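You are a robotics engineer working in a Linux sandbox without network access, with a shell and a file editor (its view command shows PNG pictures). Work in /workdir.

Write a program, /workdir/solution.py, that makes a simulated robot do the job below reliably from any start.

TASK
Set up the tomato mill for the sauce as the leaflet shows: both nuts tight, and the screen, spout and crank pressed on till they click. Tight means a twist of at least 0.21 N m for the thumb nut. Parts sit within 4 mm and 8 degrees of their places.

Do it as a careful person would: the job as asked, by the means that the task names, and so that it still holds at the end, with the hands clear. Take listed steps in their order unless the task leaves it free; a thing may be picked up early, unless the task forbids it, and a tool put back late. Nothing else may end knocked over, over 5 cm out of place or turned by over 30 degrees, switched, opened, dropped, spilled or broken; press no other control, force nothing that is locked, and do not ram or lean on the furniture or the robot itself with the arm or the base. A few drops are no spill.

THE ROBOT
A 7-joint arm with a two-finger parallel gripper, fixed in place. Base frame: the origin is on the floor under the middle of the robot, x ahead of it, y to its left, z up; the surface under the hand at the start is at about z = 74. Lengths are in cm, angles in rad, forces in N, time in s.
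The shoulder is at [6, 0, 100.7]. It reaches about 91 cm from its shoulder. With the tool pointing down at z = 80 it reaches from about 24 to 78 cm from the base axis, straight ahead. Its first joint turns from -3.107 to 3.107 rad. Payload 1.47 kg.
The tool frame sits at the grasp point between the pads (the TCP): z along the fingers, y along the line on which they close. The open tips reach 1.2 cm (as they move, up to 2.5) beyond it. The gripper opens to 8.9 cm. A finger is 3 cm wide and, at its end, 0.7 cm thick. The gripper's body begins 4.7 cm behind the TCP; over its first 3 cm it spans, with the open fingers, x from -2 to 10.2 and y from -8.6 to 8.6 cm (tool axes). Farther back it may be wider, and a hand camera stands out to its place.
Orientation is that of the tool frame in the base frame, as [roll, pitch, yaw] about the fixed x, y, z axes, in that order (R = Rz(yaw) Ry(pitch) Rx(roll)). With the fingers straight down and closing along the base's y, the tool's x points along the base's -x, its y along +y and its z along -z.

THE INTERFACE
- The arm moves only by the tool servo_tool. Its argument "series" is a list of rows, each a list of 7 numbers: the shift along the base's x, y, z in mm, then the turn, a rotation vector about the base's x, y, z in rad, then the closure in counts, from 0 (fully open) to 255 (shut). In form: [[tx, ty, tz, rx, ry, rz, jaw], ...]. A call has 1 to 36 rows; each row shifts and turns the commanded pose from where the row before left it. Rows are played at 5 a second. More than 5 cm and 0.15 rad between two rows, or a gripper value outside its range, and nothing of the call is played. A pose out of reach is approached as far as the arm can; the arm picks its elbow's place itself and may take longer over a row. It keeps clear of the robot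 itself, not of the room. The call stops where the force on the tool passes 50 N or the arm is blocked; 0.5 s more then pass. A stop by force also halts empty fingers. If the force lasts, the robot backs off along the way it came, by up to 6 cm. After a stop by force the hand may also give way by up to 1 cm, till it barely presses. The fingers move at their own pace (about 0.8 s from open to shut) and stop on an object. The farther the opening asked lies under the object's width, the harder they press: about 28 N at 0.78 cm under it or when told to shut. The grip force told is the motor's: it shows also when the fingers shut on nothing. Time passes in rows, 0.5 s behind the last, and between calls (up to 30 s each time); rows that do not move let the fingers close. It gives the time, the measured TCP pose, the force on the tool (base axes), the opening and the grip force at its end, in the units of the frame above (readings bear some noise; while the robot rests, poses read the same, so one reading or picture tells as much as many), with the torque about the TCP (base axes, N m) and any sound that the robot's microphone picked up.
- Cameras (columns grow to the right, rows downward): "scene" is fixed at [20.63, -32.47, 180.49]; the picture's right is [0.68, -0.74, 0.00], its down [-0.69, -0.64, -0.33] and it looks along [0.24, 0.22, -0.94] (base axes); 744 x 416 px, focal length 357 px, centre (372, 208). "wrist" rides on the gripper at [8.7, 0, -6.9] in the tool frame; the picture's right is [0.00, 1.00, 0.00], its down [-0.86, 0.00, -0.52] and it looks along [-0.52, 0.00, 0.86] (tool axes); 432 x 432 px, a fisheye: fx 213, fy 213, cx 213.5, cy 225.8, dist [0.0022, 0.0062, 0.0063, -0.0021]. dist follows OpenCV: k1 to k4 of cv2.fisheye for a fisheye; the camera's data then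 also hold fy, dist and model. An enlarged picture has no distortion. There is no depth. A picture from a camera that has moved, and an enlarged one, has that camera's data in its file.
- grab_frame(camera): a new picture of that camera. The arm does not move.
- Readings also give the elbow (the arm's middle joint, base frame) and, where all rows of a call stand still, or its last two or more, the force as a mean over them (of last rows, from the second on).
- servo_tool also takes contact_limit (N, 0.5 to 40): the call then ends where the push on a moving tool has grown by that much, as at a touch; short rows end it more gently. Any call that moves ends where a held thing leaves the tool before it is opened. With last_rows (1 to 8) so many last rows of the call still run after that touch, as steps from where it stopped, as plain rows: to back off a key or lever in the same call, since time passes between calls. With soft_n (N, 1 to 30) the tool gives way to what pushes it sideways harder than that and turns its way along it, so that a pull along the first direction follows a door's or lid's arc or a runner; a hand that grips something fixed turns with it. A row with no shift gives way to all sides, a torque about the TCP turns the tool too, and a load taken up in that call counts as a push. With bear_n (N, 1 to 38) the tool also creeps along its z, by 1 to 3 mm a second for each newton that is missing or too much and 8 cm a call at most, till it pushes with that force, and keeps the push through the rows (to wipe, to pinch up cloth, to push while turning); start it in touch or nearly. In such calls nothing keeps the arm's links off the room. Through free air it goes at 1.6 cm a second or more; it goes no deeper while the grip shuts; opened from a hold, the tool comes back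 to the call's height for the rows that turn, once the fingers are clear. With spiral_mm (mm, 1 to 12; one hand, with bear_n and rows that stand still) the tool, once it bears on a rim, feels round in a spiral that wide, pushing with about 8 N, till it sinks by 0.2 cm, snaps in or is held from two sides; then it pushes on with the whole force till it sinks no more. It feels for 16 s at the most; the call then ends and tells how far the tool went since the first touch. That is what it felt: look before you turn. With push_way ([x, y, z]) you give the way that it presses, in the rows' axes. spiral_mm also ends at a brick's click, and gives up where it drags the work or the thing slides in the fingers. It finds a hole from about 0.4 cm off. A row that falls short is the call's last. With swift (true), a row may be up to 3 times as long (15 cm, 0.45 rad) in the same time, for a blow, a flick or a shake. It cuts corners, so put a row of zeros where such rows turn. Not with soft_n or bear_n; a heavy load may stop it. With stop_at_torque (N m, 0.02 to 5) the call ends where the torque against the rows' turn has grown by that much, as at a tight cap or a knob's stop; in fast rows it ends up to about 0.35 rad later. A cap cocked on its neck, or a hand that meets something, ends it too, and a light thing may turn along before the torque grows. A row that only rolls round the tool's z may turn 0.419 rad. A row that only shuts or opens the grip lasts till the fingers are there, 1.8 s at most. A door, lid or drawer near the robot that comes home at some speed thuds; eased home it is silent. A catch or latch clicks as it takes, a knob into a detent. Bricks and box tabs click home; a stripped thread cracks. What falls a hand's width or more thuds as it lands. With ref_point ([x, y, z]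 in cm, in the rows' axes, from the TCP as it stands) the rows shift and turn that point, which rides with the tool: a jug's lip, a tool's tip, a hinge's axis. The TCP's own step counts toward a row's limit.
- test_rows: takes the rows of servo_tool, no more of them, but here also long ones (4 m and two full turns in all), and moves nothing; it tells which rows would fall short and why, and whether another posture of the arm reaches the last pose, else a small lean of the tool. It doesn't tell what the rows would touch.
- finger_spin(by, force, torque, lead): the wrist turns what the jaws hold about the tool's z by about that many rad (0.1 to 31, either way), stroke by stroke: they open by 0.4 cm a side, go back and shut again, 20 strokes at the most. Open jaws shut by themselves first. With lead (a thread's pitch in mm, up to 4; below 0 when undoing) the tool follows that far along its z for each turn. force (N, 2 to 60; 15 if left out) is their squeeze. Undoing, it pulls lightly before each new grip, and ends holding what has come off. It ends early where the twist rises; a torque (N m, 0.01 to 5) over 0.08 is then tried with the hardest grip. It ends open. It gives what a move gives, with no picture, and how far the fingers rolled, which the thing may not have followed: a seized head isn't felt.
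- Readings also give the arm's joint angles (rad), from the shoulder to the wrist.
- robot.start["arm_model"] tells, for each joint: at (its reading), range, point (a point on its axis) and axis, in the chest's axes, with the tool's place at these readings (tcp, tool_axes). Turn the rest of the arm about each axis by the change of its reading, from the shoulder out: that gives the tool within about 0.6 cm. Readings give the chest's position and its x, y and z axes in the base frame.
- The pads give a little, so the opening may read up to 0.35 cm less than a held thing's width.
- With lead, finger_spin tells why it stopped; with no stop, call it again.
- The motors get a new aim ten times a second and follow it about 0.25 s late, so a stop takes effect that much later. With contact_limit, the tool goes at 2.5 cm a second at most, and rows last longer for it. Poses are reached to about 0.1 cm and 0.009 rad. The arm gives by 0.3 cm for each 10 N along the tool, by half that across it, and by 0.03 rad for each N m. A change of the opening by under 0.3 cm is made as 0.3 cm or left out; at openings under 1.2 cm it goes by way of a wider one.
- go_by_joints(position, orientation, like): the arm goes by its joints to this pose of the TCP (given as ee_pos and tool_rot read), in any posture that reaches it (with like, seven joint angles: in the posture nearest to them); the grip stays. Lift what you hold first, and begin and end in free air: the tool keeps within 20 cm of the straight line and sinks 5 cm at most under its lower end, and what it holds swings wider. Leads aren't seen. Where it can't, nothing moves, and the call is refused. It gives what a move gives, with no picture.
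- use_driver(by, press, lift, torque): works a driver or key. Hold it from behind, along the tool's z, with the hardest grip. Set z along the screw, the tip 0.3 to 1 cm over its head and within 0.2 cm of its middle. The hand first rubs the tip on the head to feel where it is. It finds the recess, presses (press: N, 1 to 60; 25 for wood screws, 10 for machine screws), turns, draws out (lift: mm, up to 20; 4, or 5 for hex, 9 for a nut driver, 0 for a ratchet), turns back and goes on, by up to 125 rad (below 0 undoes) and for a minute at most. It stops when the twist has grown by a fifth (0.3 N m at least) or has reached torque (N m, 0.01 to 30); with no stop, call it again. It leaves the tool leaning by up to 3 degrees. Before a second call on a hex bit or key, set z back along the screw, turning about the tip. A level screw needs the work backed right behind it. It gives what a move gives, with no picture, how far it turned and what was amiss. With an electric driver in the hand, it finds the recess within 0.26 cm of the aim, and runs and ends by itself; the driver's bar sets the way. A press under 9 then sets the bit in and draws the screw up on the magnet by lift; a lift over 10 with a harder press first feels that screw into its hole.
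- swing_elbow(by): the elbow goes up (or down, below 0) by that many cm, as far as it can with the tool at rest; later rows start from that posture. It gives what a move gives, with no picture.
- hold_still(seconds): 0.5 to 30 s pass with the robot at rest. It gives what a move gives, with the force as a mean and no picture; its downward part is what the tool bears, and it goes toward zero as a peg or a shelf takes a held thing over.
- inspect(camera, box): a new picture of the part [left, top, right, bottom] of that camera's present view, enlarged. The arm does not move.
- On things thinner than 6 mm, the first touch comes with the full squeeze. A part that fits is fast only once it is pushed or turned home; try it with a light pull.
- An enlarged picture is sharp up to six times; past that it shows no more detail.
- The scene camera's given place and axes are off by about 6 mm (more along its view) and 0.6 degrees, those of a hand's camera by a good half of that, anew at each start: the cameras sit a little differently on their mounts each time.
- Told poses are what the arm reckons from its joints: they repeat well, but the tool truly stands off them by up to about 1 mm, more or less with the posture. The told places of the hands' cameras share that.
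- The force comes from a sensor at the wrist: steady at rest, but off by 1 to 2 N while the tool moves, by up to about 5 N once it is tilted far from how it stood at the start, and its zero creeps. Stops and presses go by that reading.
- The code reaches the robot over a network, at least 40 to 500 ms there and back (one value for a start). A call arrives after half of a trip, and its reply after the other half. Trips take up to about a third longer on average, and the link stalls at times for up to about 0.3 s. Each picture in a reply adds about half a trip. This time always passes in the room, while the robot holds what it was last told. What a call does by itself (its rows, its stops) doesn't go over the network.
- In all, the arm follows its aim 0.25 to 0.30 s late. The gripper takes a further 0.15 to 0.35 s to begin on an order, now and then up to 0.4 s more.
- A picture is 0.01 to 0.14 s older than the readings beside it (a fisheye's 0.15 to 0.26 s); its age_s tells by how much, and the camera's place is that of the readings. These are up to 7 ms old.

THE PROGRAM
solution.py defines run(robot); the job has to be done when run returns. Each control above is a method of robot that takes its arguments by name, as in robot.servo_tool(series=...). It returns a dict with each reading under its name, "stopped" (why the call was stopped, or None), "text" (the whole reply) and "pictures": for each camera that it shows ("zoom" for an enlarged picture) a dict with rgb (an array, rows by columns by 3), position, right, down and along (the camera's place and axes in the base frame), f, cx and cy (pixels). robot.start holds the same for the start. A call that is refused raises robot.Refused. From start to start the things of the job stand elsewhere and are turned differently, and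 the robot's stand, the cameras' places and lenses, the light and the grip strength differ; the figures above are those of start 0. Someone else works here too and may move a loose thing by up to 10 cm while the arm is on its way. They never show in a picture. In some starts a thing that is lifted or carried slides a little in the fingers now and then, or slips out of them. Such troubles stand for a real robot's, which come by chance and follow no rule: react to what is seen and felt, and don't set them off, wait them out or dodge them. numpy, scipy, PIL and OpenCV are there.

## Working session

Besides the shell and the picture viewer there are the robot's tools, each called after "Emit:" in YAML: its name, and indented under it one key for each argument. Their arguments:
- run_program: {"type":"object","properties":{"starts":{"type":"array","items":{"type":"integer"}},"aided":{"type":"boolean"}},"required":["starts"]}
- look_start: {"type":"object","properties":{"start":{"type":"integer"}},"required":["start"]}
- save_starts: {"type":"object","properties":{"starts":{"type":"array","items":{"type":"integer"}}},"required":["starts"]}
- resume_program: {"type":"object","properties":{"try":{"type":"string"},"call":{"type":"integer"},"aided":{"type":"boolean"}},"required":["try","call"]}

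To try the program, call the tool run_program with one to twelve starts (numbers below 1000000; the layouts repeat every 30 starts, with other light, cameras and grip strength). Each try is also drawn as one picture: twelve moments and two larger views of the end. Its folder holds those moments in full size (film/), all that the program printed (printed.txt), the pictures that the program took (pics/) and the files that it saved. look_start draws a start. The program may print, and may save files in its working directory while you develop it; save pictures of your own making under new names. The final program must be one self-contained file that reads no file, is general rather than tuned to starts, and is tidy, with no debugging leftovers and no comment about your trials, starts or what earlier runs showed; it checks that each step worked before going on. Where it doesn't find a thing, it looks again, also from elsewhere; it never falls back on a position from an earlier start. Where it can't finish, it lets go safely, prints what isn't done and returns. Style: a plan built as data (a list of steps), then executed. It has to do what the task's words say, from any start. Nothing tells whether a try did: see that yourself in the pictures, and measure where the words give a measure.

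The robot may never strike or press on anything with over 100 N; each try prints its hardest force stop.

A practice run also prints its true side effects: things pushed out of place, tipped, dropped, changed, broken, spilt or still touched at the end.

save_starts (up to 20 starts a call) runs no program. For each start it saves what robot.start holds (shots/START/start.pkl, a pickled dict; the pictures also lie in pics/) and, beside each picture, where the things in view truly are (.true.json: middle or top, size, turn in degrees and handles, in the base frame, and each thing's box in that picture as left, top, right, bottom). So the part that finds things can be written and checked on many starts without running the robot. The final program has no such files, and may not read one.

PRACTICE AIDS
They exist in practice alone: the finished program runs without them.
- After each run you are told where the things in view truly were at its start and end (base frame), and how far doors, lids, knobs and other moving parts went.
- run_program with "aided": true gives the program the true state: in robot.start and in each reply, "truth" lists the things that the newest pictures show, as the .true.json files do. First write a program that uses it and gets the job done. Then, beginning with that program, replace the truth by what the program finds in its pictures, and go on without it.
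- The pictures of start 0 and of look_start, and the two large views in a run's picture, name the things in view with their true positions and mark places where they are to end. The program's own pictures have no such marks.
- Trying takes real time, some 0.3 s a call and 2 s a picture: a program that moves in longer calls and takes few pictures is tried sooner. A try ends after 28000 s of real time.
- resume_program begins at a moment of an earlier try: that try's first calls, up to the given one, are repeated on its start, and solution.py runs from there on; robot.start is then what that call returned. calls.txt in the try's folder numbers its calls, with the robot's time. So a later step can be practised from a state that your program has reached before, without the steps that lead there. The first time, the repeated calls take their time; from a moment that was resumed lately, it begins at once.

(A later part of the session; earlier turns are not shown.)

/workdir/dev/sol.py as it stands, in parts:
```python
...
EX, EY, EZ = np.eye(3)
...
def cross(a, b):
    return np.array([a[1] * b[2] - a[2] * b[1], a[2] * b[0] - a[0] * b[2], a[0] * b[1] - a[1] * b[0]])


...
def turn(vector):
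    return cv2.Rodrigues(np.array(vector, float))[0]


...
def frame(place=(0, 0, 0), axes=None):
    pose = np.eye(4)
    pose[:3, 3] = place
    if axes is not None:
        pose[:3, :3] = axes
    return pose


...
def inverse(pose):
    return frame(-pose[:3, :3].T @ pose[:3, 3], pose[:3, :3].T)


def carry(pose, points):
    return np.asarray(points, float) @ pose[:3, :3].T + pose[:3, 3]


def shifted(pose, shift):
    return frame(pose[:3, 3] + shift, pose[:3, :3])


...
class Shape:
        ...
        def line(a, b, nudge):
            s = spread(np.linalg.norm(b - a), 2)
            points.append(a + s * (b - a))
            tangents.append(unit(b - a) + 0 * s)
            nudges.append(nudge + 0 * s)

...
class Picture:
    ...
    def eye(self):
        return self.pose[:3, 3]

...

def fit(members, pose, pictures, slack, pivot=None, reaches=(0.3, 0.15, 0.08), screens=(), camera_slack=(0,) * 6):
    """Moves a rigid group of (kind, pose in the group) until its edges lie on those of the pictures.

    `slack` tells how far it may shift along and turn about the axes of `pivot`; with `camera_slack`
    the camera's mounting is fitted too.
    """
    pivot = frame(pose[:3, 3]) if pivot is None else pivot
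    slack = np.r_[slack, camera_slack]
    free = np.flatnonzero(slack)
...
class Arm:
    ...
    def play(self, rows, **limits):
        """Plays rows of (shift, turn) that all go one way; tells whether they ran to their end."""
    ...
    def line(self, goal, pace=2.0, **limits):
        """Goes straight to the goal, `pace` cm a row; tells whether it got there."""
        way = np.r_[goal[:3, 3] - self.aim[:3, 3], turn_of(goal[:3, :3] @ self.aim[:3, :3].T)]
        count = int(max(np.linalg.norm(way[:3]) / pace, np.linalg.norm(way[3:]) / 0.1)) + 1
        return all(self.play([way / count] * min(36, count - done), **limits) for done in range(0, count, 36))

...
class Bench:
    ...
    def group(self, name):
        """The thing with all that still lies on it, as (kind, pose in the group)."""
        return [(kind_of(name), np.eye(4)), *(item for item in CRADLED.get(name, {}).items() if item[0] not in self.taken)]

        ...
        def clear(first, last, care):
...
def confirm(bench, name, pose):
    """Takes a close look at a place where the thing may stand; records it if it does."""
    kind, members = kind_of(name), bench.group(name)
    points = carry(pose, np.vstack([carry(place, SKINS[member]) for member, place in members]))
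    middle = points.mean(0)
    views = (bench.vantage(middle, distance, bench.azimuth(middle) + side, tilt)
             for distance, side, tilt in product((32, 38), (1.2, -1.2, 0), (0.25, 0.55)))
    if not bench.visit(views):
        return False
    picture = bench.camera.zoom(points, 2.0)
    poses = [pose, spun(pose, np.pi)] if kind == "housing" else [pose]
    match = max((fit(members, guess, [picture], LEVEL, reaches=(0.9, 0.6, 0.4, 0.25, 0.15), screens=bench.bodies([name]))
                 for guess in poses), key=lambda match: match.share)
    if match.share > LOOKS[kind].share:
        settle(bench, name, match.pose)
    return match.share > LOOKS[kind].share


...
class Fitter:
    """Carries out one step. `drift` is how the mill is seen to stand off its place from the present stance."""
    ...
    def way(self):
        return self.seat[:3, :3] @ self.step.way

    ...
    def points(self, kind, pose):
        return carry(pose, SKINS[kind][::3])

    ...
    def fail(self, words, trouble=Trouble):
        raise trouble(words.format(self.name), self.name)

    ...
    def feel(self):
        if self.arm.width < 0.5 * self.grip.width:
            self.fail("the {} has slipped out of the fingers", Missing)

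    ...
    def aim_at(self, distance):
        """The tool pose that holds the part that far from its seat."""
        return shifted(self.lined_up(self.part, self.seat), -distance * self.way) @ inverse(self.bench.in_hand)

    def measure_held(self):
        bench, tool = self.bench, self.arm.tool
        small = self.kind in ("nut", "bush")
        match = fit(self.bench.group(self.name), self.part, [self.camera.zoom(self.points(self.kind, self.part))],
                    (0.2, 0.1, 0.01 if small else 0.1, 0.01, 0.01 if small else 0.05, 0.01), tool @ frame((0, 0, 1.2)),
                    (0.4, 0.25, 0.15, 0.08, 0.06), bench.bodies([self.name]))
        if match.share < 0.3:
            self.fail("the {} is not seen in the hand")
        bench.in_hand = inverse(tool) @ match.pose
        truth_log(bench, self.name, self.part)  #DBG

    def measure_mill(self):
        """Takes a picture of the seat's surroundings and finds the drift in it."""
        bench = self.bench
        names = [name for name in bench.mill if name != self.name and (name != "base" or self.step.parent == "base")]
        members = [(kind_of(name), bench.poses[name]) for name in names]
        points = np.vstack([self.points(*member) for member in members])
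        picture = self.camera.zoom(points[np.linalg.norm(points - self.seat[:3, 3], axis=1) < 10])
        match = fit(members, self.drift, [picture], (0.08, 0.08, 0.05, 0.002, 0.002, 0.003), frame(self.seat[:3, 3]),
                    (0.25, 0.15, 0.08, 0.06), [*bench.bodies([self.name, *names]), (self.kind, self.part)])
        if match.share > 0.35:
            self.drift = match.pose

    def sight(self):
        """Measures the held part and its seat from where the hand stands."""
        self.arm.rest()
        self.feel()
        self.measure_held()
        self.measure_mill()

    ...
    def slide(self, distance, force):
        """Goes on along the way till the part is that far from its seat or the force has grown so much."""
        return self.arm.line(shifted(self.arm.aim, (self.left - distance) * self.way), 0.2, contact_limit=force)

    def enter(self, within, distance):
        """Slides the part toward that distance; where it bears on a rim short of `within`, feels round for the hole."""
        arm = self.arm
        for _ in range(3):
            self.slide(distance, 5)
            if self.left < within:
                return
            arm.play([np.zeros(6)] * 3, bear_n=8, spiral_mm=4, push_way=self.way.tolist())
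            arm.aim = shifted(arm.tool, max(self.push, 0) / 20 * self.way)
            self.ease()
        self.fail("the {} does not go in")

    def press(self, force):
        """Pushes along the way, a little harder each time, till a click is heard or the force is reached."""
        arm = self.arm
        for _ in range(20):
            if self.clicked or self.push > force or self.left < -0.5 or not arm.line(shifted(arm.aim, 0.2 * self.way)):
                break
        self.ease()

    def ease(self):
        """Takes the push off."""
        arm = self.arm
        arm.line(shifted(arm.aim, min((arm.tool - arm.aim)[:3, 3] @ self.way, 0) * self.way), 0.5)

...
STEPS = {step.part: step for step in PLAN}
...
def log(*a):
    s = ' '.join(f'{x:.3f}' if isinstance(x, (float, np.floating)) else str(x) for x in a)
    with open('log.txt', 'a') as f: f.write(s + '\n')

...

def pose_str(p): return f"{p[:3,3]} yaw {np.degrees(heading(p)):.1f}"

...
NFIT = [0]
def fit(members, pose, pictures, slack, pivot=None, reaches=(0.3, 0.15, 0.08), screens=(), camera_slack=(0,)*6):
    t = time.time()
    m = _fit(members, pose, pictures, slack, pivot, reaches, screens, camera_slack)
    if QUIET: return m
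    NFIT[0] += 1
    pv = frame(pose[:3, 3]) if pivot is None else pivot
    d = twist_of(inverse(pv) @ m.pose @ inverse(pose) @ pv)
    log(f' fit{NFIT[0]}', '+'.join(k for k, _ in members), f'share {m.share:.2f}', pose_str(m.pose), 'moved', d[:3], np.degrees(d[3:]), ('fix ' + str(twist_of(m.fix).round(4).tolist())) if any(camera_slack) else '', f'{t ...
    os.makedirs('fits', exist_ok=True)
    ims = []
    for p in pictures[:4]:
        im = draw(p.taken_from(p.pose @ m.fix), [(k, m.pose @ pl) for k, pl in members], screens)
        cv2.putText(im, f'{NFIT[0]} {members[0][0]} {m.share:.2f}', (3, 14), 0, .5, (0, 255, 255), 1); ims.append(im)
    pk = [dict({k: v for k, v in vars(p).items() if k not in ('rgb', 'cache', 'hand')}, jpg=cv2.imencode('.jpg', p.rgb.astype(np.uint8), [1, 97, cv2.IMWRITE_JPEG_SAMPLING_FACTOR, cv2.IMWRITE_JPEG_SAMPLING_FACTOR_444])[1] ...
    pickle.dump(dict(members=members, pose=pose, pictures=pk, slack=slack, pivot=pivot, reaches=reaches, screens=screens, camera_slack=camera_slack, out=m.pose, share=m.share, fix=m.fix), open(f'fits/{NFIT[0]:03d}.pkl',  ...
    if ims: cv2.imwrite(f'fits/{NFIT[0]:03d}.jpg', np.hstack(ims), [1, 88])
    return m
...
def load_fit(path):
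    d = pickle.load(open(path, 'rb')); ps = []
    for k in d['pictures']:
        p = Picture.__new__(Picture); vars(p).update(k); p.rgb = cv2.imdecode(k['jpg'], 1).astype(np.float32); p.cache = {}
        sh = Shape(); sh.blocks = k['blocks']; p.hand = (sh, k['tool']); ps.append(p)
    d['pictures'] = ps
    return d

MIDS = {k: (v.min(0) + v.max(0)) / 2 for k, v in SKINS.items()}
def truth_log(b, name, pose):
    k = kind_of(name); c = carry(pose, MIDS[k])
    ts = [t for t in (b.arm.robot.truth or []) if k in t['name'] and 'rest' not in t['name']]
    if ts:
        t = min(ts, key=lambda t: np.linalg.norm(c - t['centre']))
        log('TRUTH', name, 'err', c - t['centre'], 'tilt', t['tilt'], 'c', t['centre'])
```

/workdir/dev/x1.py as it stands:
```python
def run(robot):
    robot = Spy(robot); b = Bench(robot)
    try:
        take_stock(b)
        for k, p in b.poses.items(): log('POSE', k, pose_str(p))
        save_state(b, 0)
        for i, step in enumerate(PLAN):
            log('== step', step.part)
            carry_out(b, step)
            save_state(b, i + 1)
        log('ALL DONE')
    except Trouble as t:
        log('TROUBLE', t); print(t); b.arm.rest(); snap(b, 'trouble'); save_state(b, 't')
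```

View /tmp/m0.png

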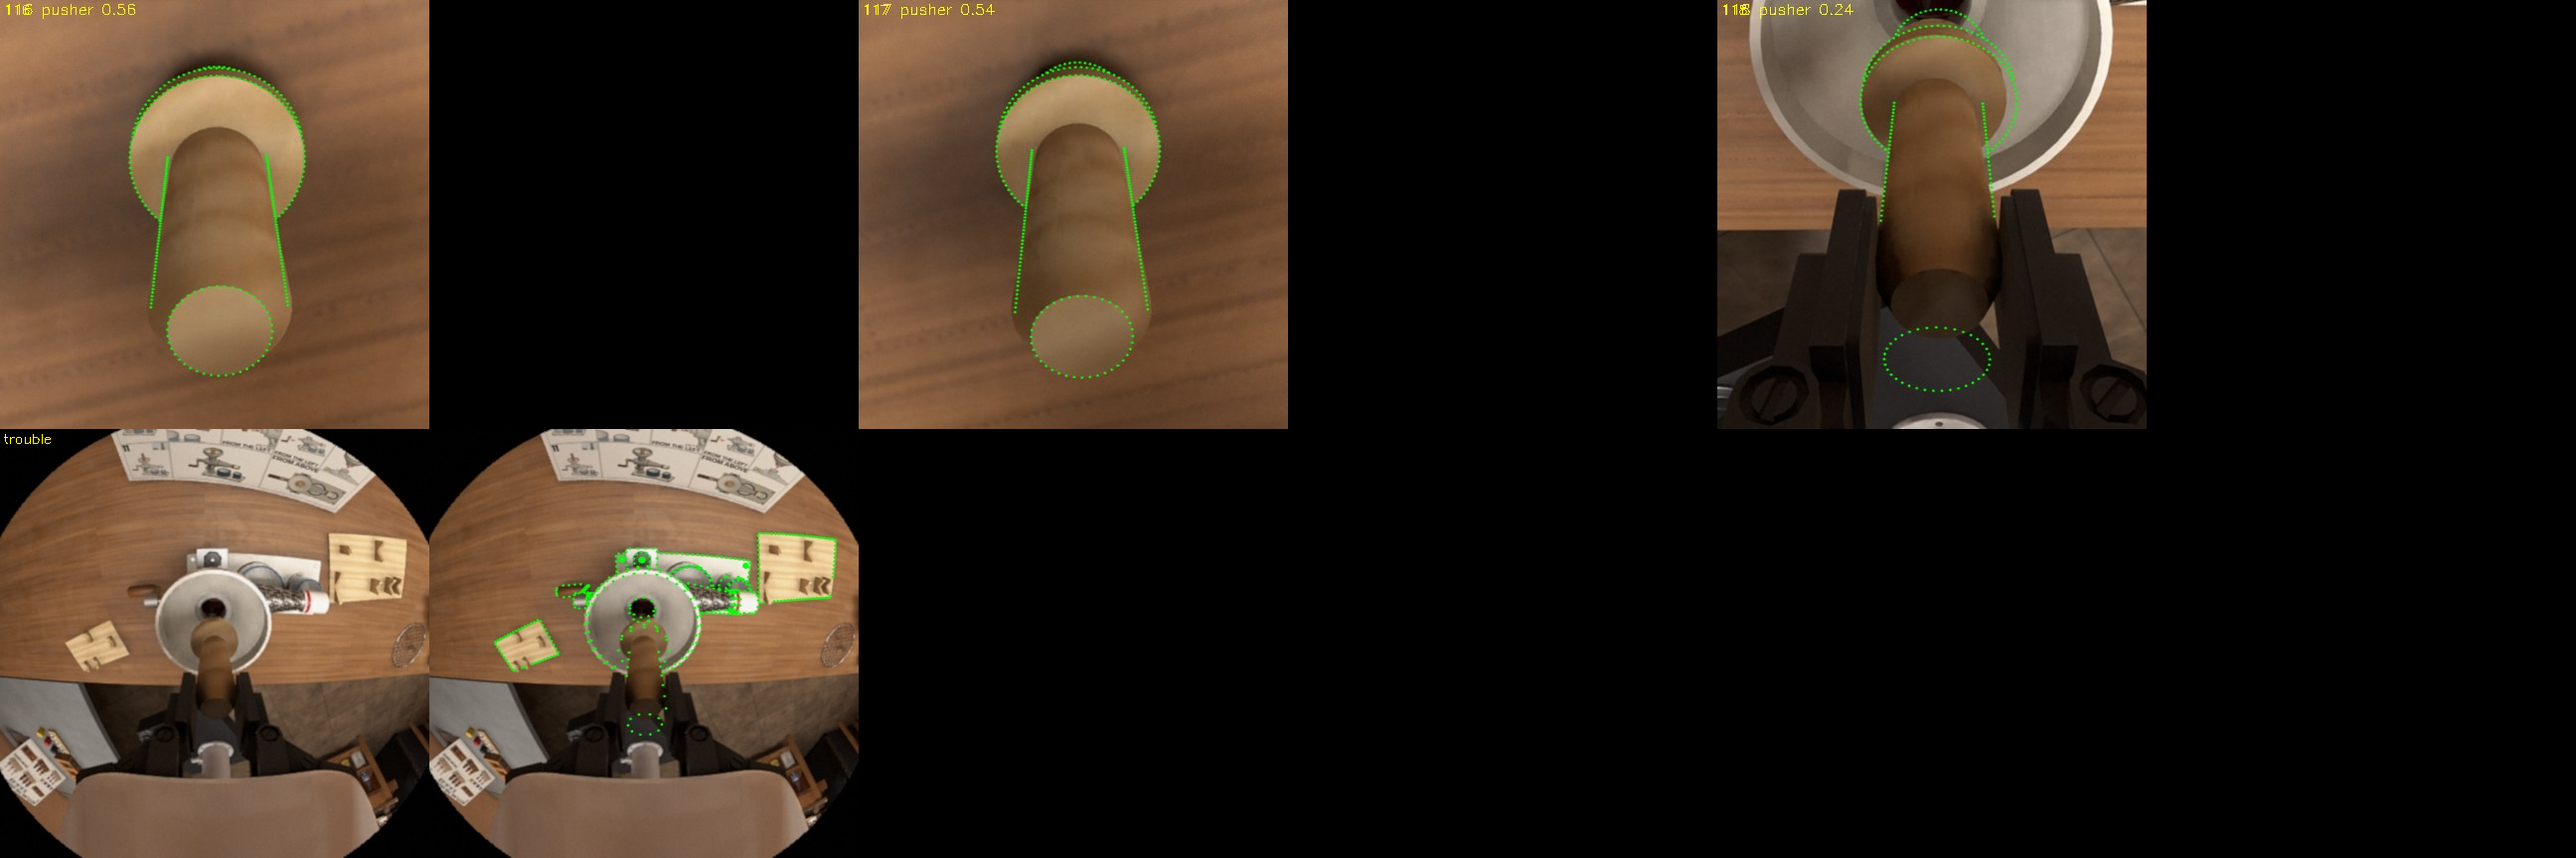

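```bash
cd /workdir/dev; cat > heldstat.py <<'E'
import sys,re,numpy as np,collections
S=collections.defaultdict(list)
for d in sys.argv[1:]:
    L=open(d+'/log.txt').read().split('\n')
    for i,l in enumerate(L):
        if l.startswith('TRUTH') and L[i-1].startswith(' fit'):
            f=L[i-1]; k=f.split()[1]; sh=float(f.split()[3]); v=re.findall(r'\[([^]]*)\]',f); mv=np.array(v[1].split(),float); ro=np.array(v[2].split(),float)
            e=np.array(re.findall(r'\[([^]]*)\]',l)[0].split(),float); S[k].append((sh,mv,ro,e))
            if abs(mv).max()>.2 or abs(e).max()>.17 or abs(ro).max()>2: print(d[-11:],f.split()[0],k,sh,'mv',mv,'rot',ro,'err',e)
for k,v in S.items():
    sh=np.array([x[0] for x in v]); print(k,len(v),'share',np.percentile(sh,[0,10,50,100]).round(2),'mv rms',np.sqrt((np.array([x[1] for x in v])**2).mean(0)).round(2),'mean',np.array([x[1] for x in v]).mean(0).round(2),'err',np.sqrt((np.array([x[3] for x in v])**2).mean(0)).round(2))
E
python3 heldstat.py ../runs/032_*; cat ../runs/032_start4/printed.txt | tail -5 | cut -c1-600
```

```text
032_start18 fit15 bowl 0.85 mv [-0.03 -0.02  0.32] rot [-0.47 -0.06 -0.02] err [-0.02 -0.03  0.06]
032_start18 fit95 crank 0.31 mv [ 0.07 -0.05  0.03] rot [ 0.04 -0.19  0.07] err [-0.09 -0.01  0.41]
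/032_start3 fit72 screen 0.71 mv [ 0.08  0.   -0.02] rot [ 0.01 -4.5  -0.24] err [-0.1 -0.1 -0.1]
/032_start3 fit95 crank 0.81 mv [ 0.07 -0.02  0.23] rot [-0.42  3.04 -0.12] err [ 0.04 -0.06 -0.04]
/032_start4 fit23 bowl 0.85 mv [0.08 0.07 0.35] rot [-0.53 -0.24  0.05] err [ 0.04 -0.04  0.03]
/032_start4 fit67 worm 0.46 mv [-0.13  0.03 -0.06] rot [ 0.05  4.83 -0.28] err [ 0.16 -0.07  0.09]
/032_start4 fit69 worm 0.71 mv [-0.23  0.01  0.07] rot [-0.01  1.16  0.01] err [ 0.05 -0.05  0.03]
/032_start4 fit100 crank 0.74 mv [-0.01  0.03  0.05] rot [-0.21  2.19  0.19] err [ 0.01 -0.03 -0.05]
bowl 6 share [0.77 0.78 0.82 0.85] mv rms [0.07 0.1  0.19] mean [-0.03  0.08  0.1 ] err [0.03 0.07 0.04]
cup 6 share [0.62 0.64 0.69 0.73] mv rms [0.01 0.03 0.01] mean [-0.01  0.03 -0.  ] err [0.06 0.05 0.05]
housing 6 share [0.64 0.66 0.76 0.85] mv rms [0.02 0.03 0.02] mean [-0.01 -0.02 -0.01] err [0.04 0.06 0.06]
nut 24 share [0.73 0.77 0.82 0.9 ] mv rms [0.02 0.04 0.  ] mean [0.01 0.01 0.  ] err [0.04 0.05 0.04]
worm 12 share [0.46 0.71 0.73 0.75] mv rms [0.08 0.02 0.03] mean [-0.03  0.01 -0.01] err [0.07 0.07 0.08]
screen 12 share [0.69 0.7  0.76 0.81] mv rms [0.03 0.02 0.02] mean [ 0.01 -0.   -0.02] err [0.05 0.05 0.08]
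spout 6 share [0.78 0.78 0.81 0.84] mv rms [0.03 0.01 0.06] mean [ 0.   -0.   -0.03] err [0.05 0.06 0.02]
bush 6 share [0.75 0.77 0.82 0.87] mv rms [0.04 0.03 0.  ] mean [0.01 0.01 0.  ] err [0.05 0.05 0.07]
crank 9 share [0.31 0.55 0.67 0.81] mv rms [0.04 0.06 0.09] mean [ 0.01 -0.01  0.01] err [0.06 0.04 0.14]
hopper 5 share [0.83 0.83 0.86 0.87] mv rms [0.06 0.06 0.02] mean [0.01 0.04 0.02] err [0.03 0.06 0.06]
pusher 13 share [0.54 0.55 0.6  0.68] mv rms [0.02 0.03 0.03] mean [-0.01  0.01  0.03] err [0.04 0.05 0.06]
('the pusher is not seen in the hand', 'pusher')
```

```bash
cd /workdir/dev; python3 - <<'E'
p='src/8_work.py'; t=open(p).read()
a=t.index("    def measure_held(self):"); b=t.index("    def measure_mill(self):")
t=t[:a]+'''    def measure_held(self):
        """Finds the part in the fingers, where it may have slid down or swung; tells how far it has gone off its line."""
        bench, tool, before = self.bench, self.arm.tool, self.points(self.kind, self.part)
        picture, screens = self.camera.zoom(before, 1.0), bench.bodies([self.name])
        pads = tool @ frame((0, 0, 1.2), turn(EY * np.arctan2(-tool[2, 0], -tool[2, 2])))
        small = self.kind in ("nut", "bush")

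        def match(pose):
            return fit(bench.group(self.name), pose, [picture], (0.05 if small else 0.2, 0.1, 0.2, 0.01, 0.02 if small else 0.06, 0.01),
                       pads, (0.4, 0.25, 0.15, 0.08, 0.06), screens)

        best = match(self.part)
        for aside in ((0,), (-0.6, 0.6)):
            if best.share < (0.45 if any(aside) else 0.66):
                moves = product(aside, np.arange(4) * 0.45, (0,) if small else (0, 0.12, -0.12))
                guesses = (pads @ frame((x, 0, z), turn(EY * swing)) @ inverse(pads) @ self.part for x, z, swing in moves)
                best = max(best, match(max(map(match, guesses), key=share_of).pose), key=share_of)
        if best.share < 0.4:
            self.fail("the {} is not seen in the hand")
        bench.in_hand = inverse(tool) @ best.pose
        truth_log(bench, self.name, self.part)  #DBG
        return np.linalg.norm(np.cross(self.points(self.kind, self.part) - before, self.way), axis=1).max()

'''+t[b:]
a=t.index("    def enter(self"); b=t.index("    def press(self")
t=t[:a]+'''    def enter(self, within, distance):
        """Slides the part toward that distance. One that has shifted in the fingers is aimed afresh;
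        where it bears on a rim short of `within`, the hand feels round for the hole."""
        arm = self.arm
        for _ in range(4):
            self.slide(distance, 5)
            if self.clicked:
                return
            self.feel()
            if self.measure_held() > 0.3:
                log('REAIM')  #DBG
                arm.line(shifted(arm.aim, (self.left - self.step.sight) * self.way), 0.5)
                self.sight()
                arm.line(self.aim_at(self.step.sight))
            elif self.left < within:
                return
            else:
                arm.play([np.zeros(6)] * 3, bear_n=8, spiral_mm=4, push_way=self.way.tolist())
                arm.aim = shifted(arm.tool, max(self.push, 0) / 20 * self.way)
                self.ease()
        self.fail("the {} does not go in")

'''+t[b:]
t=t.replace("key=lambda match: match.share)","key=share_of)")
open(p,'w').write(t)
p='src/6_survey.py'; t=open(p).read(); t=t.replace("key=lambda match: match.share)","key=share_of)"); open(p,'w').write(t)
p='src/3_see.py'; t=open(p).read(); t=t.replace('''def fit(members''','''def share_of(match):
    return match.share


def fit(members''',1); open(p,'w').write(t)
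p='src/9_dbg.py'; t=open(p).read()
t=t.replace('''def pose_str''','''def quietly(f):
    def g(self, *a):
        global QUIET
        QUIET = True; FITS.clear()
        try: return f(self, *a)
        finally:
            QUIET = False
            if FITS:
                args, m = max(FITS, key=lambda x: x[1].share); k = len(FITS); record(m, time.time(), FITS[0][0][0], FITS[0][0][1], *args[2:], note=f'n{k} first {FITS[0][1].share:.2f}')
                if self.bench.held: _truth_log(self.bench, self.name, self.part)
    return g
FITS = []
Fitter.measure_held = quietly(Fitter.measure_held)

def pose_str''',1)
t=t.replace('''    if QUIET: return m
    NFIT[0] += 1''','''    if QUIET: FITS.append(((members, pose, pictures, slack, pivot, reaches, screens, camera_slack), m)); return m
    return record(m, t, members, pose, pictures, slack, pivot, reaches, screens, camera_slack)
def record(m, t, members, pose, pictures, slack, pivot, reaches, screens, camera_slack, note=''):
    NFIT[0] += 1''')
t=t.replace("f'{time.time()-t:.1f}s')","note or f'{time.time()-t:.1f}s')")
t=t.replace("def truth_log(b, name, pose):","def truth_log(b, name, pose):\n    if not QUIET: _truth_log(b, name, pose)\ndef _truth_log(b, name, pose):")
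open(p,'w').write(t)
E
sed -i '/truth_log(bench, self.name, self.part)  #DBG/{/CHECK/!d}' src/8_work.py
sed -i 's/PARKED|/PARKED|REAIM|/' sumry
python3 build.py x1.py; cat > t9.py <<'E'
exec(open('/workdir/dev/sol.py').read())
import glob
log=print
class Cam:
    def zoom(s,*a): return s.p
class B(Bench):
    def __init__(s): pass
    def bodies(s,w=()): return s.scr
class A: clicks=0
class R: truth=None
def held(path):
    d=load_fit(path); k=d['members'][0][0]; name='far nut' if k=='nut' else k
    b=B(); b.arm=A(); b.arm.robot=R(); b.arm.tool=d['pictures'][0].hand[1]; b.camera=Cam(); b.camera.p=d['pictures'][0]; b.scr=d['screens']; b.held=name; b.in_hand=inverse(b.arm.tool)@d['pose']; b.taken=set(); b.poses={'base':np.eye(4),'housing':np.eye(4),'screen':np.eye(4),'hopper':np.eye(4)}
    f=Fitter(b,STEPS[name]); t=time.time()
    try: r=f.measure_held()
    except Trouble as e: print(e); return
    print('   ',carry(f.part,MIDS[k]),f'{r:.2f} {time.time()-t:.1f}s')
os.makedirs('/tmp/w',exist_ok=True); os.chdir('/tmp/w')
for a in sys.argv[1:]:
    r,n=a.split(':'); held(f'/workdir/runs/{r}/fits/{int(n):03d}.pkl')
E
python3 t9.py 032_start18:95 032_start4:118 032_start4:67 032_start4:69 032_start3:72 032_start3:95 032_start4:23; grep -A1 -E " fit(67|69|23) " ../runs/032_start4/log.txt | grep TRUTH;  grep -A1 -E " fit(72|95) " ../runs/032_start3/log.txt | grep TRUTH
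```

```text
 fit1 crank share 0.66 [50.16 43.87 86.  ] yaw -74.9 moved [-0.06 -0.05  0.49] [0.05 1.96 0.15]  n14 first 0.32
    [49.06 47.5  82.55] 0.57 0.7s
 fit2 pusher share 0.65 [34.17 50.94 97.95] yaw -14.8 moved [-0.    0.05  1.19] [ 0.25  0.04 -0.  ]  n14 first 0.28
    [ 34.17  50.93 103.36] 0.06 0.8s
 fit3 worm share 0.70 [44.72 44.8  86.04] yaw -29.2 moved [-0.35  0.05  0.1 ] [-0.05  5.99 -0.27]  n14 first 0.46
    [48.98 42.42 86.57] 1.24 0.8s
 fit4 worm share 0.70 [38.59 48.46 86.4 ] yaw -29.6 moved [-0.22  0.02  0.1 ] [-0.01  1.18  0.01]  n1 first 0.70
    [42.84 46.04 86.52] 0.35 0.1s
 fit5 screen share 0.71 [52.31 33.23 86.67] yaw -29.3 moved [ 0.08  0.   -0.02] [ 0.01 -4.56 -0.24]  n1 first 0.71
    [57.7 30.2 86.2] 0.84 0.1s
 fit6 crank share 0.80 [29.24 46.39 86.49] yaw -29.9 moved [ 0.23 -0.02  0.1 ] [-0.31  3.1   0.19]  n1 first 0.80
    [26.05 48.44 83.05] 0.44 0.1s
 fit7 bowl share 0.86 [41.75 46.54 77.53] yaw 15.0 moved [0.07 0.06 0.39] [-0.32 -0.18  0.04]  n1 first 0.86
    [41.73 46.57 80.01] 0.11 0.1s
TRUTH bowl err [ 0.04 -0.04  0.03] tilt 1 c [41.7, 46.6, 80.0]
TRUTH worm err [ 0.16 -0.07  0.09] tilt 96 c [49.0, 42.4, 86.6]
TRUTH worm err [ 0.05 -0.05  0.03] tilt 92 c [42.8, 46.1, 86.5]
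TRUTH screen err [-0.1 -0.1 -0.1] tilt 94 c [57.8, 30.3, 86.3]
TRUTH crank err [ 0.04 -0.06 -0.04] tilt 90 c [26.0, 48.5, 83.1]
```

Emit:
run_program:
  starts: [7,8,9,10,11,12,13,14,15,16]
  aided: true

```text
start 7: the program ran to its end; ended at 482 s after 225 calls; force stops 0; side effects: none; picture: runs/033_start7/film.png
truly, at the start (base frame, cm): mill housing middle [22.5, 62.9, 78.3], turned -41.0 degrees; mill worm middle [77.1, 33.7, 79.0], turned 20.0 degrees; spacer bush middle [8.2, 43.8, 77.0], turned -59.0 degrees; hopper middle [69.0, 10.7, 77.7], turned -5.0 degrees; tomato pusher middle [29.5, 24.7, 79.4], turned -67.0 degrees; pulp bowl middle [51.6, 14.3, 76.5], turned 5.0 degrees; skin cup middle [38.3, 30.4, 76.5], turned -154.0 degrees; thumb nut middle [31.2, 34.2, 75.0], turned 100.0 degrees; thumb nut middle [9.9, 66.6, 75.0], turned -140.0 degrees; cone screen middle [68.5, 29.1, 79.1], turned 121.0 degrees; skin spout middle [78.6, 22.6, 79.0], turned 136.0 degrees; mill crank middle [2.3, 50.0, 77.1], turned 44.0 degrees
truly, at the end (base frame, cm): mill housing middle [38.1, 46.5, 87.4], turned -121.0 degrees; mill worm middle [77.1, 33.7, 79.0], turned 20.0 degrees; spacer bush middle [8.2, 43.8, 77.0], turned -59.0 degrees; hopper middle [69.0, 10.7, 77.7], turned -5.0 degrees; tomato pusher middle [29.5, 24.7, 79.4], turned -67.0 degrees; pulp bowl middle [46.5, 41.6, 77.9], turned 35.0 degrees; skin cup middle [55.0, 36.7, 77.9], turned 161.0 degrees; thumb nut middle [41.9, 50.9, 84.7], turned 49.0 degrees; thumb nut middle [25.9, 55.9, 75.0], turned 71.0 degrees; cone screen middle [68.5, 29.1, 79.1], turned 121.0 degrees; skin spout middle [78.6, 22.6, 79.0], turned 136.0 degrees; mill crank middle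 [2.3, 50.0, 77.1], turned 44.0 degrees; crank rest middle [3.9, 48.3, 75.2], turned -46.0 degrees; leaflet middle [59.0, 69.0, 87.3], turned -29.0 degrees
the arm was stopped on its way: the held thing left the tool; the commanded pose is now the measured one

start 8: the program ran to its end; ended at 1108 s after 514 calls; force stops 0; side effects: none; picture: runs/033_start8/film.png
truly, at the start (base frame, cm): mill housing middle [24.4, 60.9, 78.3], turned 5.0 degrees; mill worm middle [75.7, 32.4, 79.0], turned 23.0 degrees; spacer bush middle [5.9, 43.6, 77.0], turned -74.0 degrees; hopper middle [69.0, 9.7, 77.7], turned -30.0 degrees; tomato pusher middle [30.2, 34.1, 79.4], turned -94.0 degrees; pulp bowl middle [53.5, 21.4, 76.5], turned -36.0 degrees; skin cup middle [39.4, 24.4, 76.5], turned -178.0 degrees; thumb nut middle [42.1, 17.6, 75.0], turned -25.0 degrees; thumb nut middle [36.6, 32.6, 75.0], turned 59.0 degrees; cone screen middle [67.3, 27.4, 79.1], turned 124.0 degrees; skin spout middle [77.7, 21.4, 79.0], turned 139.0 degrees; mill crank middle [1.9, 51.2, 77.1], turned 29.0 degrees; leaflet middle [58.4, 69.8, 87.3], turned -33.0 degrees
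truly, at the end (base frame, cm): mill housing middle [38.2, 46.4, 87.4], turned 46.0 degrees; spacer bush middle [33.0, 49.3, 86.5], turned -74.0 degrees; hopper middle [39.2, 45.9, 94.0], turned 15.0 degrees; tomato pusher middle [39.2, 45.9, 95.1], turned -124.0 degrees; pulp bowl middle [46.7, 41.5, 77.9], turned -20.0 degrees; skin cup middle [54.9, 36.7, 77.9], turned 138.0 degrees; thumb nut middle [41.9, 50.9, 84.7], turned 81.0 degrees; cone screen middle [46.9, 41.4, 86.6], turned 60.0 degrees; skin spout middle [53.1, 37.8, 86.6], turned -120.0 degrees; mill crank middle [28.7, 51.8, 83.1], turned -80.0 degrees; leaflet middle [58.4, 69.8, 87.3], turned -33.0 degrees

start 9: the program ran to its end; ended at 1118 s after 525 calls; force stops 0; side effects: none; picture: runs/033_start9/film.png
truly, at the start (base frame, cm): mill housing middle [54.3, 37.7, 78.3], turned -61.0 degrees; mill worm middle [81.0, -20.6, 79.0], turned -2.0 degrees; spacer bush middle [36.8, 25.9, 77.0], turned -63.0 degrees; hopper middle [48.9, -32.3, 77.7], turned -65.0 degrees; tomato pusher middle [35.5, 10.6, 79.4], turned 84.0 degrees; pulp bowl middle [41.7, -17.9, 76.5], turned 120.0 degrees; skin cup middle [37.9, -6.3, 76.5], turned 164.0 degrees; thumb nut middle [41.4, 2.5, 75.0], turned 14.0 degrees; thumb nut middle [59.5, 26.1, 75.0], turned 70.0 degrees; cone screen middle [71.3, -21.7, 79.1], turned 99.0 degrees; skin spout middle [78.3, -31.5, 79.0], turned 114.0 degrees; mill crank middle [31.4, 32.6, 77.1], turned 39.0 degrees
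truly, at the end (base frame, cm): mill housing middle [52.7, 12.9, 87.4], turned 10.0 degrees; hopper middle [53.0, 11.9, 94.0], turned -18.0 degrees; tomato pusher middle [53.1, 11.9, 95.1], turned 54.0 degrees; pulp bowl middle [55.3, 3.6, 77.9], turned 149.0 degrees; skin cup middle [57.8, -5.8, 77.9], turned 134.0 degrees; thumb nut middle [58.5, 13.4, 84.7], turned 23.0 degrees; thumb nut middle [47.3, 10.4, 84.7], turned -125.0 degrees; cone screen middle [55.3, 3.2, 86.6], turned -178.0 degrees; skin spout middle [57.2, -3.7, 86.6], turned -165.0 degrees; mill crank middle [49.7, 23.5, 83.1], turned -1.0 degrees; leaflet middle [84.5, 13.3, 87.3], turned -75.0 degrees; crank rest middle [32.9, 30.7, 75.2], turned -51.0 degrees

start 10: the program ran to its end; ended at 1130 s after 510 calls; force stops 0; side effects: none; picture: runs/033_start10/film.png
truly, at the start (base frame, cm): mill housing middle [61.8, 32.5, 78.3], turned -58.0 degrees; mill worm middle [71.5, -30.1, 79.0], turned -21.0 degrees; spacer bush middle [39.3, 19.9, 77.0], turned -112.0 degrees; hopper middle [48.6, -42.0, 77.7], turned -75.0 degrees; tomato pusher middle [33.9, -4.7, 79.4], turned -130.0 degrees; pulp bowl middle [42.4, -25.2, 76.5], turned 138.0 degrees; skin cup middle [47.2, -15.6, 76.5], turned 135.0 degrees; thumb nut middle [39.9, -10.2, 75.0], turned 99.0 degrees; thumb nut middle [36.2, -15.2, 75.0], turned 43.0 degrees; cone screen middle [62.0, -28.0, 79.1], turned 80.0 degrees; skin spout middle [65.4, -39.4, 79.0], turned 95.0 degrees; mill crank middle [40.7, 28.4, 77.1], turned -9.0 degrees; drying rack middle [67.3, -31.9, 76.3], turned -73.0 degrees
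truly, at the end (base frame, cm): mill housing middle [52.7, 5.9, 87.4], turned 10.0 degrees; spacer bush middle [51.2, 11.6, 86.5], turned -111.0 degrees; hopper middle [53.0, 4.8, 94.0], turned -30.0 degrees; tomato pusher middle [53.1, 4.8, 95.1], turned -119.0 degrees; pulp bowl middle [55.3, -3.6, 77.9], turned 169.0 degrees; skin cup middle [57.8, -12.9, 77.9], turned 106.0 degrees; thumb nut middle [58.5, 6.4, 84.7], turned 125.0 degrees; thumb nut middle [47.3, 3.3, 84.7], turned -90.0 degrees; cone screen middle [55.4, -3.9, 86.6], turned 16.0 degrees; skin spout middle [57.3, -10.7, 86.6], turned -165.0 degrees; mill crank middle [49.9, 16.4, 83.1], turned -116.0 degrees; leaflet middle [82.7, 6.9, 87.3], turned -83.0 degrees; crank rest middle [40.3, 26.0, 75.2], turned -99.0 degrees

start 11: the program ran to its end; ended at 1064 s after 520 calls; force stops 0; side effects: none; picture: runs/033_start11/film.png
truly, at the start (base frame, cm): mill housing middle [18.7, 62.0, 78.3], turned -19.0 degrees; mill worm middle [75.7, 32.4, 79.0], turned 23.0 degrees; spacer bush middle [19.3, 44.7, 77.0], turned -25.0 degrees; hopper middle [68.4, 9.8, 77.7], turned -23.0 degrees; tomato pusher middle [38.8, 28.2, 79.4], turned -145.0 degrees; pulp bowl middle [51.8, 18.8, 76.5], turned -20.0 degrees; skin cup middle [28.9, 35.6, 76.5], turned -179.0 degrees; thumb nut middle [49.3, 29.4, 75.0], turned -141.0 degrees; thumb nut middle [31.2, 60.3, 75.0], turned -12.0 degrees; cone screen middle [67.3, 27.4, 79.1], turned 124.0 degrees; skin spout middle [77.7, 21.5, 79.0], turned 139.0 degrees; mill crank middle [10.9, 46.6, 77.1], turned 78.0 degrees; crank rest middle [13.2, 46.0, 75.2], turned -12.0 degrees
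truly, at the end (base frame, cm): mill housing middle [38.1, 46.4, 87.4], turned 56.0 degrees; spacer bush middle [33.0, 49.4, 86.5], turned 36.0 degrees; hopper middle [39.1, 45.9, 94.0], turned 23.0 degrees; tomato pusher middle [39.2, 45.9, 95.1], turned -130.0 degrees; pulp bowl middle [46.5, 41.6, 77.9], turned 8.0 degrees; skin cup middle [54.9, 36.8, 77.9], turned 122.0 degrees; thumb nut middle [41.9, 50.9, 84.7], turned -129.0 degrees; thumb nut middle [36.1, 40.8, 84.7], turned 161.0 degrees; cone screen middle [46.9, 41.4, 86.6], turned 62.0 degrees; skin spout middle [53.1, 37.9, 86.6], turned -120.0 degrees; mill crank middle [28.6, 51.7, 83.1], turned 32.0 degrees; leaflet middle [58.6, 69.6, 87.3], turned -30.0 degrees; crank rest middle [13.2, 46.0, 75.2], turned -12.0 degrees

start 12: the program ran to its end; ended at 1048 s after 527 calls; force stops 0; side effects: none; picture: runs/033_start12/film.png
truly, at the start (base frame, cm): mill housing middle [22.7, 63.6, 78.3], turned -59.0 degrees; mill worm middle [76.6, 35.3, 79.0], turned 25.0 degrees; spacer bush middle [16.2, 48.5, 77.0], turned -16.0 degrees; hopper middle [69.0, 9.7, 77.7], turned -30.0 degrees; tomato pusher middle [39.8, 29.1, 79.4], turned 97.0 degrees; pulp bowl middle [53.6, 17.5, 76.5], turned -25.0 degrees; skin cup middle [30.1, 27.2, 76.5], turned 20.0 degrees; thumb nut middle [25.5, 43.5, 75.0], turned -80.0 degrees; thumb nut middle [42.0, 22.4, 75.0], turned -155.0 degrees; cone screen middle [68.4, 29.9, 79.1], turned 126.0 degrees; skin spout middle [79.0, 24.4, 79.0], turned 141.0 degrees; mill crank middle [7.6, 49.0, 77.1], turned 87.0 degrees
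truly, at the end (base frame, cm): mill housing middle [38.1, 46.4, 87.4], turned 43.0 degrees; hopper middle [39.1, 45.9, 94.0], turned 16.0 degrees; tomato pusher middle [39.1, 46.0, 95.1], turned 113.0 degrees; pulp bowl middle [46.6, 41.6, 77.9], turned -10.0 degrees; skin cup middle [55.0, 36.8, 77.9], turned -25.0 degrees; thumb nut middle [41.9, 50.9, 84.7], turned -180.0 degrees; cone screen middle [46.9, 41.4, 86.6], turned -120.0 degrees; skin spout middle [53.1, 37.9, 86.6], turned -120.0 degrees; mill crank middle [28.6, 51.8, 83.2], turned 15.0 degrees; leaflet middle [57.0, 70.3, 87.3], turned -33.0 degrees; crank rest middle [10.0, 48.9, 75.2], turned -3.0 degrees
the bowl is not where it was; looking for it

start 13: the program ran to its end; ended at 1157 s after 535 calls; force stops 0; side effects: none; picture: runs/033_start13/film.png
truly, at the start (base frame, cm): mill housing middle [57.9, 39.2, 78.3], turned -64.0 degrees; mill worm middle [77.7, -23.7, 79.0], turned -29.0 degrees; spacer bush middle [38.7, 29.2, 77.0], turned -87.0 degrees; hopper middle [55.7, -34.9, 77.7], turned -75.0 degrees; tomato pusher middle [45.2, 13.1, 79.4], turned -169.0 degrees; pulp bowl middle [49.7, -14.5, 76.5], turned -63.0 degrees; skin cup middle [44.1, 1.7, 76.5], turned -60.0 degrees; thumb nut middle [59.7, 23.1, 75.0], turned -100.0 degrees; thumb nut middle [46.6, 24.5, 75.0], turned -162.0 degrees; cone screen middle [68.6, -20.3, 79.1], turned 72.0 degrees; skin spout middle [70.4, -32.1, 79.0], turned 87.0 degrees; mill crank middle [36.5, 37.5, 77.1], turned 15.0 degrees; crank rest middle [37.0, 35.2, 75.2], turned -75.0 degrees
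truly, at the end (base frame, cm): mill housing middle [59.7, 13.0, 87.4], turned 26.0 degrees; hopper middle [60.0, 12.0, 94.0], turned -31.0 degrees; tomato pusher middle [60.1, 12.0, 95.1], turned 161.0 degrees; pulp bowl middle [62.3, 3.5, 77.9], turned -33.0 degrees; skin cup middle [64.9, -5.8, 77.9], turned -105.0 degrees; thumb nut middle [54.4, 10.4, 84.7], turned 68.0 degrees; thumb nut middle [65.6, 13.4, 84.7], turned 176.0 degrees; cone screen middle [62.4, 3.3, 86.6], turned 16.0 degrees; skin spout middle [64.3, -3.6, 86.6], turned -165.0 degrees; mill crank middle [56.8, 23.6, 83.2], turned -41.0 degrees; leaflet middle [90.7, 12.8, 87.3], turned -81.0 degrees

start 14: the program ran to its end; ended at 1021 s after 546 calls; force stops 0; side effects: none; picture: runs/033_start14/film.png
truly, at the start (base frame, cm): mill housing middle [27.6, 61.6, 78.3], turned 1.0 degrees; mill worm middle [76.9, 33.6, 79.0], turned 17.0 degrees; spacer bush middle [15.6, 51.7, 77.0], turned -29.0 degrees; hopper middle [69.0, 9.7, 77.7], turned -30.0 degrees; tomato pusher middle [34.8, 30.2, 79.4], turned 7.0 degrees; pulp bowl middle [54.0, 17.7, 76.5], turned -30.0 degrees; skin cup middle [42.7, 29.6, 76.5], turned 157.0 degrees; thumb nut middle [24.9, 48.5, 75.0], turned -35.0 degrees; thumb nut middle [30.0, 47.1, 75.0], turned -92.0 degrees; cone screen middle [68.1, 29.4, 79.1], turned 118.0 degrees; skin spout middle [77.9, 22.5, 79.0], turned 133.0 degrees; mill crank middle [7.4, 54.2, 77.1], turned 73.0 degrees; crank rest middle [9.7, 53.4, 75.2], turned -17.0 degrees
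truly, at the end (base frame, cm): mill housing middle [38.1, 46.4, 87.4], turned 48.0 degrees; spacer bush middle [33.0, 49.3, 86.5], turned -103.0 degrees; hopper middle [39.1, 45.9, 94.0], turned 16.0 degrees; tomato pusher middle [39.1, 45.9, 95.1], turned 38.0 degrees; pulp bowl middle [46.5, 41.6, 77.9], turned 2.0 degrees; skin cup middle [54.9, 36.8, 77.9], turned 113.0 degrees; thumb nut middle [36.1, 40.8, 84.7], turned 128.0 degrees; thumb nut middle [41.9, 50.9, 84.7], turned 165.0 degrees; cone screen middle [46.9, 41.5, 86.6], turned -120.0 degrees; skin spout middle [53.1, 38.0, 86.6], turned -119.0 degrees; mill crank middle [28.7, 51.9, 83.2], turned -107.0 degrees; leaflet middle [60.4, 69.2, 87.3], turned -30.0 degrees

start 15: the program ran to its end; ended at 1055 s after 531 calls; force stops 0; side effects: none; picture: runs/033_start15/film.png
truly, at the start (base frame, cm): mill housing middle [11.8, 55.4, 78.3], turned -3.0 degrees; mill worm middle [71.1, 33.0, 79.0], turned 19.0 degrees; spacer bush middle [3.5, 44.9, 77.0], turned -62.0 degrees; hopper middle [62.9, 9.0, 77.7], turned -27.0 degrees; tomato pusher middle [22.3, 28.2, 79.4], turned 49.0 degrees; pulp bowl middle [44.6, 18.5, 76.5], turned -76.0 degrees; skin cup middle [32.7, 31.0, 76.5], turned 71.0 degrees; thumb nut middle [21.1, 36.6, 75.0], turned -147.0 degrees; thumb nut middle [14.9, 35.8, 75.0], turned 21.0 degrees; cone screen middle [62.4, 28.5, 79.1], turned 120.0 degrees; skin spout middle [72.3, 21.9, 79.0], turned 135.0 degrees; mill crank middle [-2.1, 51.5, 77.1], turned 40.0 degrees
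truly, at the end (base frame, cm): mill housing middle [33.1, 46.4, 87.4], turned 61.0 degrees; spacer bush middle [28.0, 49.4, 86.5], turned 32.0 degrees; hopper middle [34.1, 45.9, 94.0], turned 17.0 degrees; tomato pusher middle [34.2, 46.0, 95.1], turned 49.0 degrees; pulp bowl middle [41.6, 41.6, 77.9], turned -63.0 degrees; skin cup middle [50.0, 36.8, 77.9], turned 26.0 degrees; thumb nut middle [36.9, 50.9, 84.7], turned 1.0 degrees; cone screen middle [41.9, 41.4, 86.6], turned -122.0 degrees; skin spout middle [48.1, 37.9, 86.6], turned -121.0 degrees; mill crank middle [23.7, 51.8, 83.1], turned -27.0 degrees; leaflet middle [55.3, 69.2, 87.3], turned -30.0 degrees

start 16: the program ran to its end; ended at 1151 s after 508 calls; force stops 0; side effects: none; picture: runs/033_start16/film.png
truly, at the start (base frame, cm): mill housing middle [51.3, 28.9, 78.3], turned -72.0 degrees; mill worm middle [70.4, -31.3, 79.0], turned -19.0 degrees; spacer bush middle [31.8, 26.6, 77.0], turned -92.0 degrees; hopper middle [47.1, -43.7, 77.7], turned 48.0 degrees; tomato pusher middle [59.4, 19.5, 79.4], turned -138.0 degrees; pulp bowl middle [43.1, -20.6, 76.5], turned -179.0 degrees; skin cup middle [42.7, -4.5, 76.5], turned -50.0 degrees; thumb nut middle [37.7, 11.0, 75.0], turned -76.0 degrees; thumb nut middle [35.7, -11.3, 75.0], turned 116.0 degrees; cone screen middle [60.8, -29.5, 79.1], turned 82.0 degrees; skin spout middle [64.6, -40.9, 79.0], turned 97.0 degrees; mill crank middle [30.3, 35.1, 77.1], turned 10.0 degrees; drying rack middle [66.3, -33.3, 76.3], turned -71.0 degrees
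truly, at the end (base frame, cm): mill housing middle [52.7, 6.0, 87.4], turned 23.0 degrees; hopper middle [53.1, 4.9, 94.0], turned 109.0 degrees; tomato pusher middle [53.1, 5.0, 95.1], turned -152.0 degrees; pulp bowl middle [55.3, -3.5, 77.9], turned -163.0 degrees; skin cup middle [57.8, -12.9, 77.9], turned -95.0 degrees; thumb nut middle [47.3, 3.3, 84.7], turned 99.0 degrees; thumb nut middle [58.5, 6.4, 84.7], turned 141.0 degrees; cone screen middle [55.4, -3.8, 86.6], turned 16.0 degrees; skin spout middle [57.2, -10.6, 86.6], turned -165.0 degrees; mill crank middle [49.8, 16.5, 83.1], turned -25.0 degrees; leaflet middle [84.5, 6.2, 87.3], turned -75.0 degrees
```

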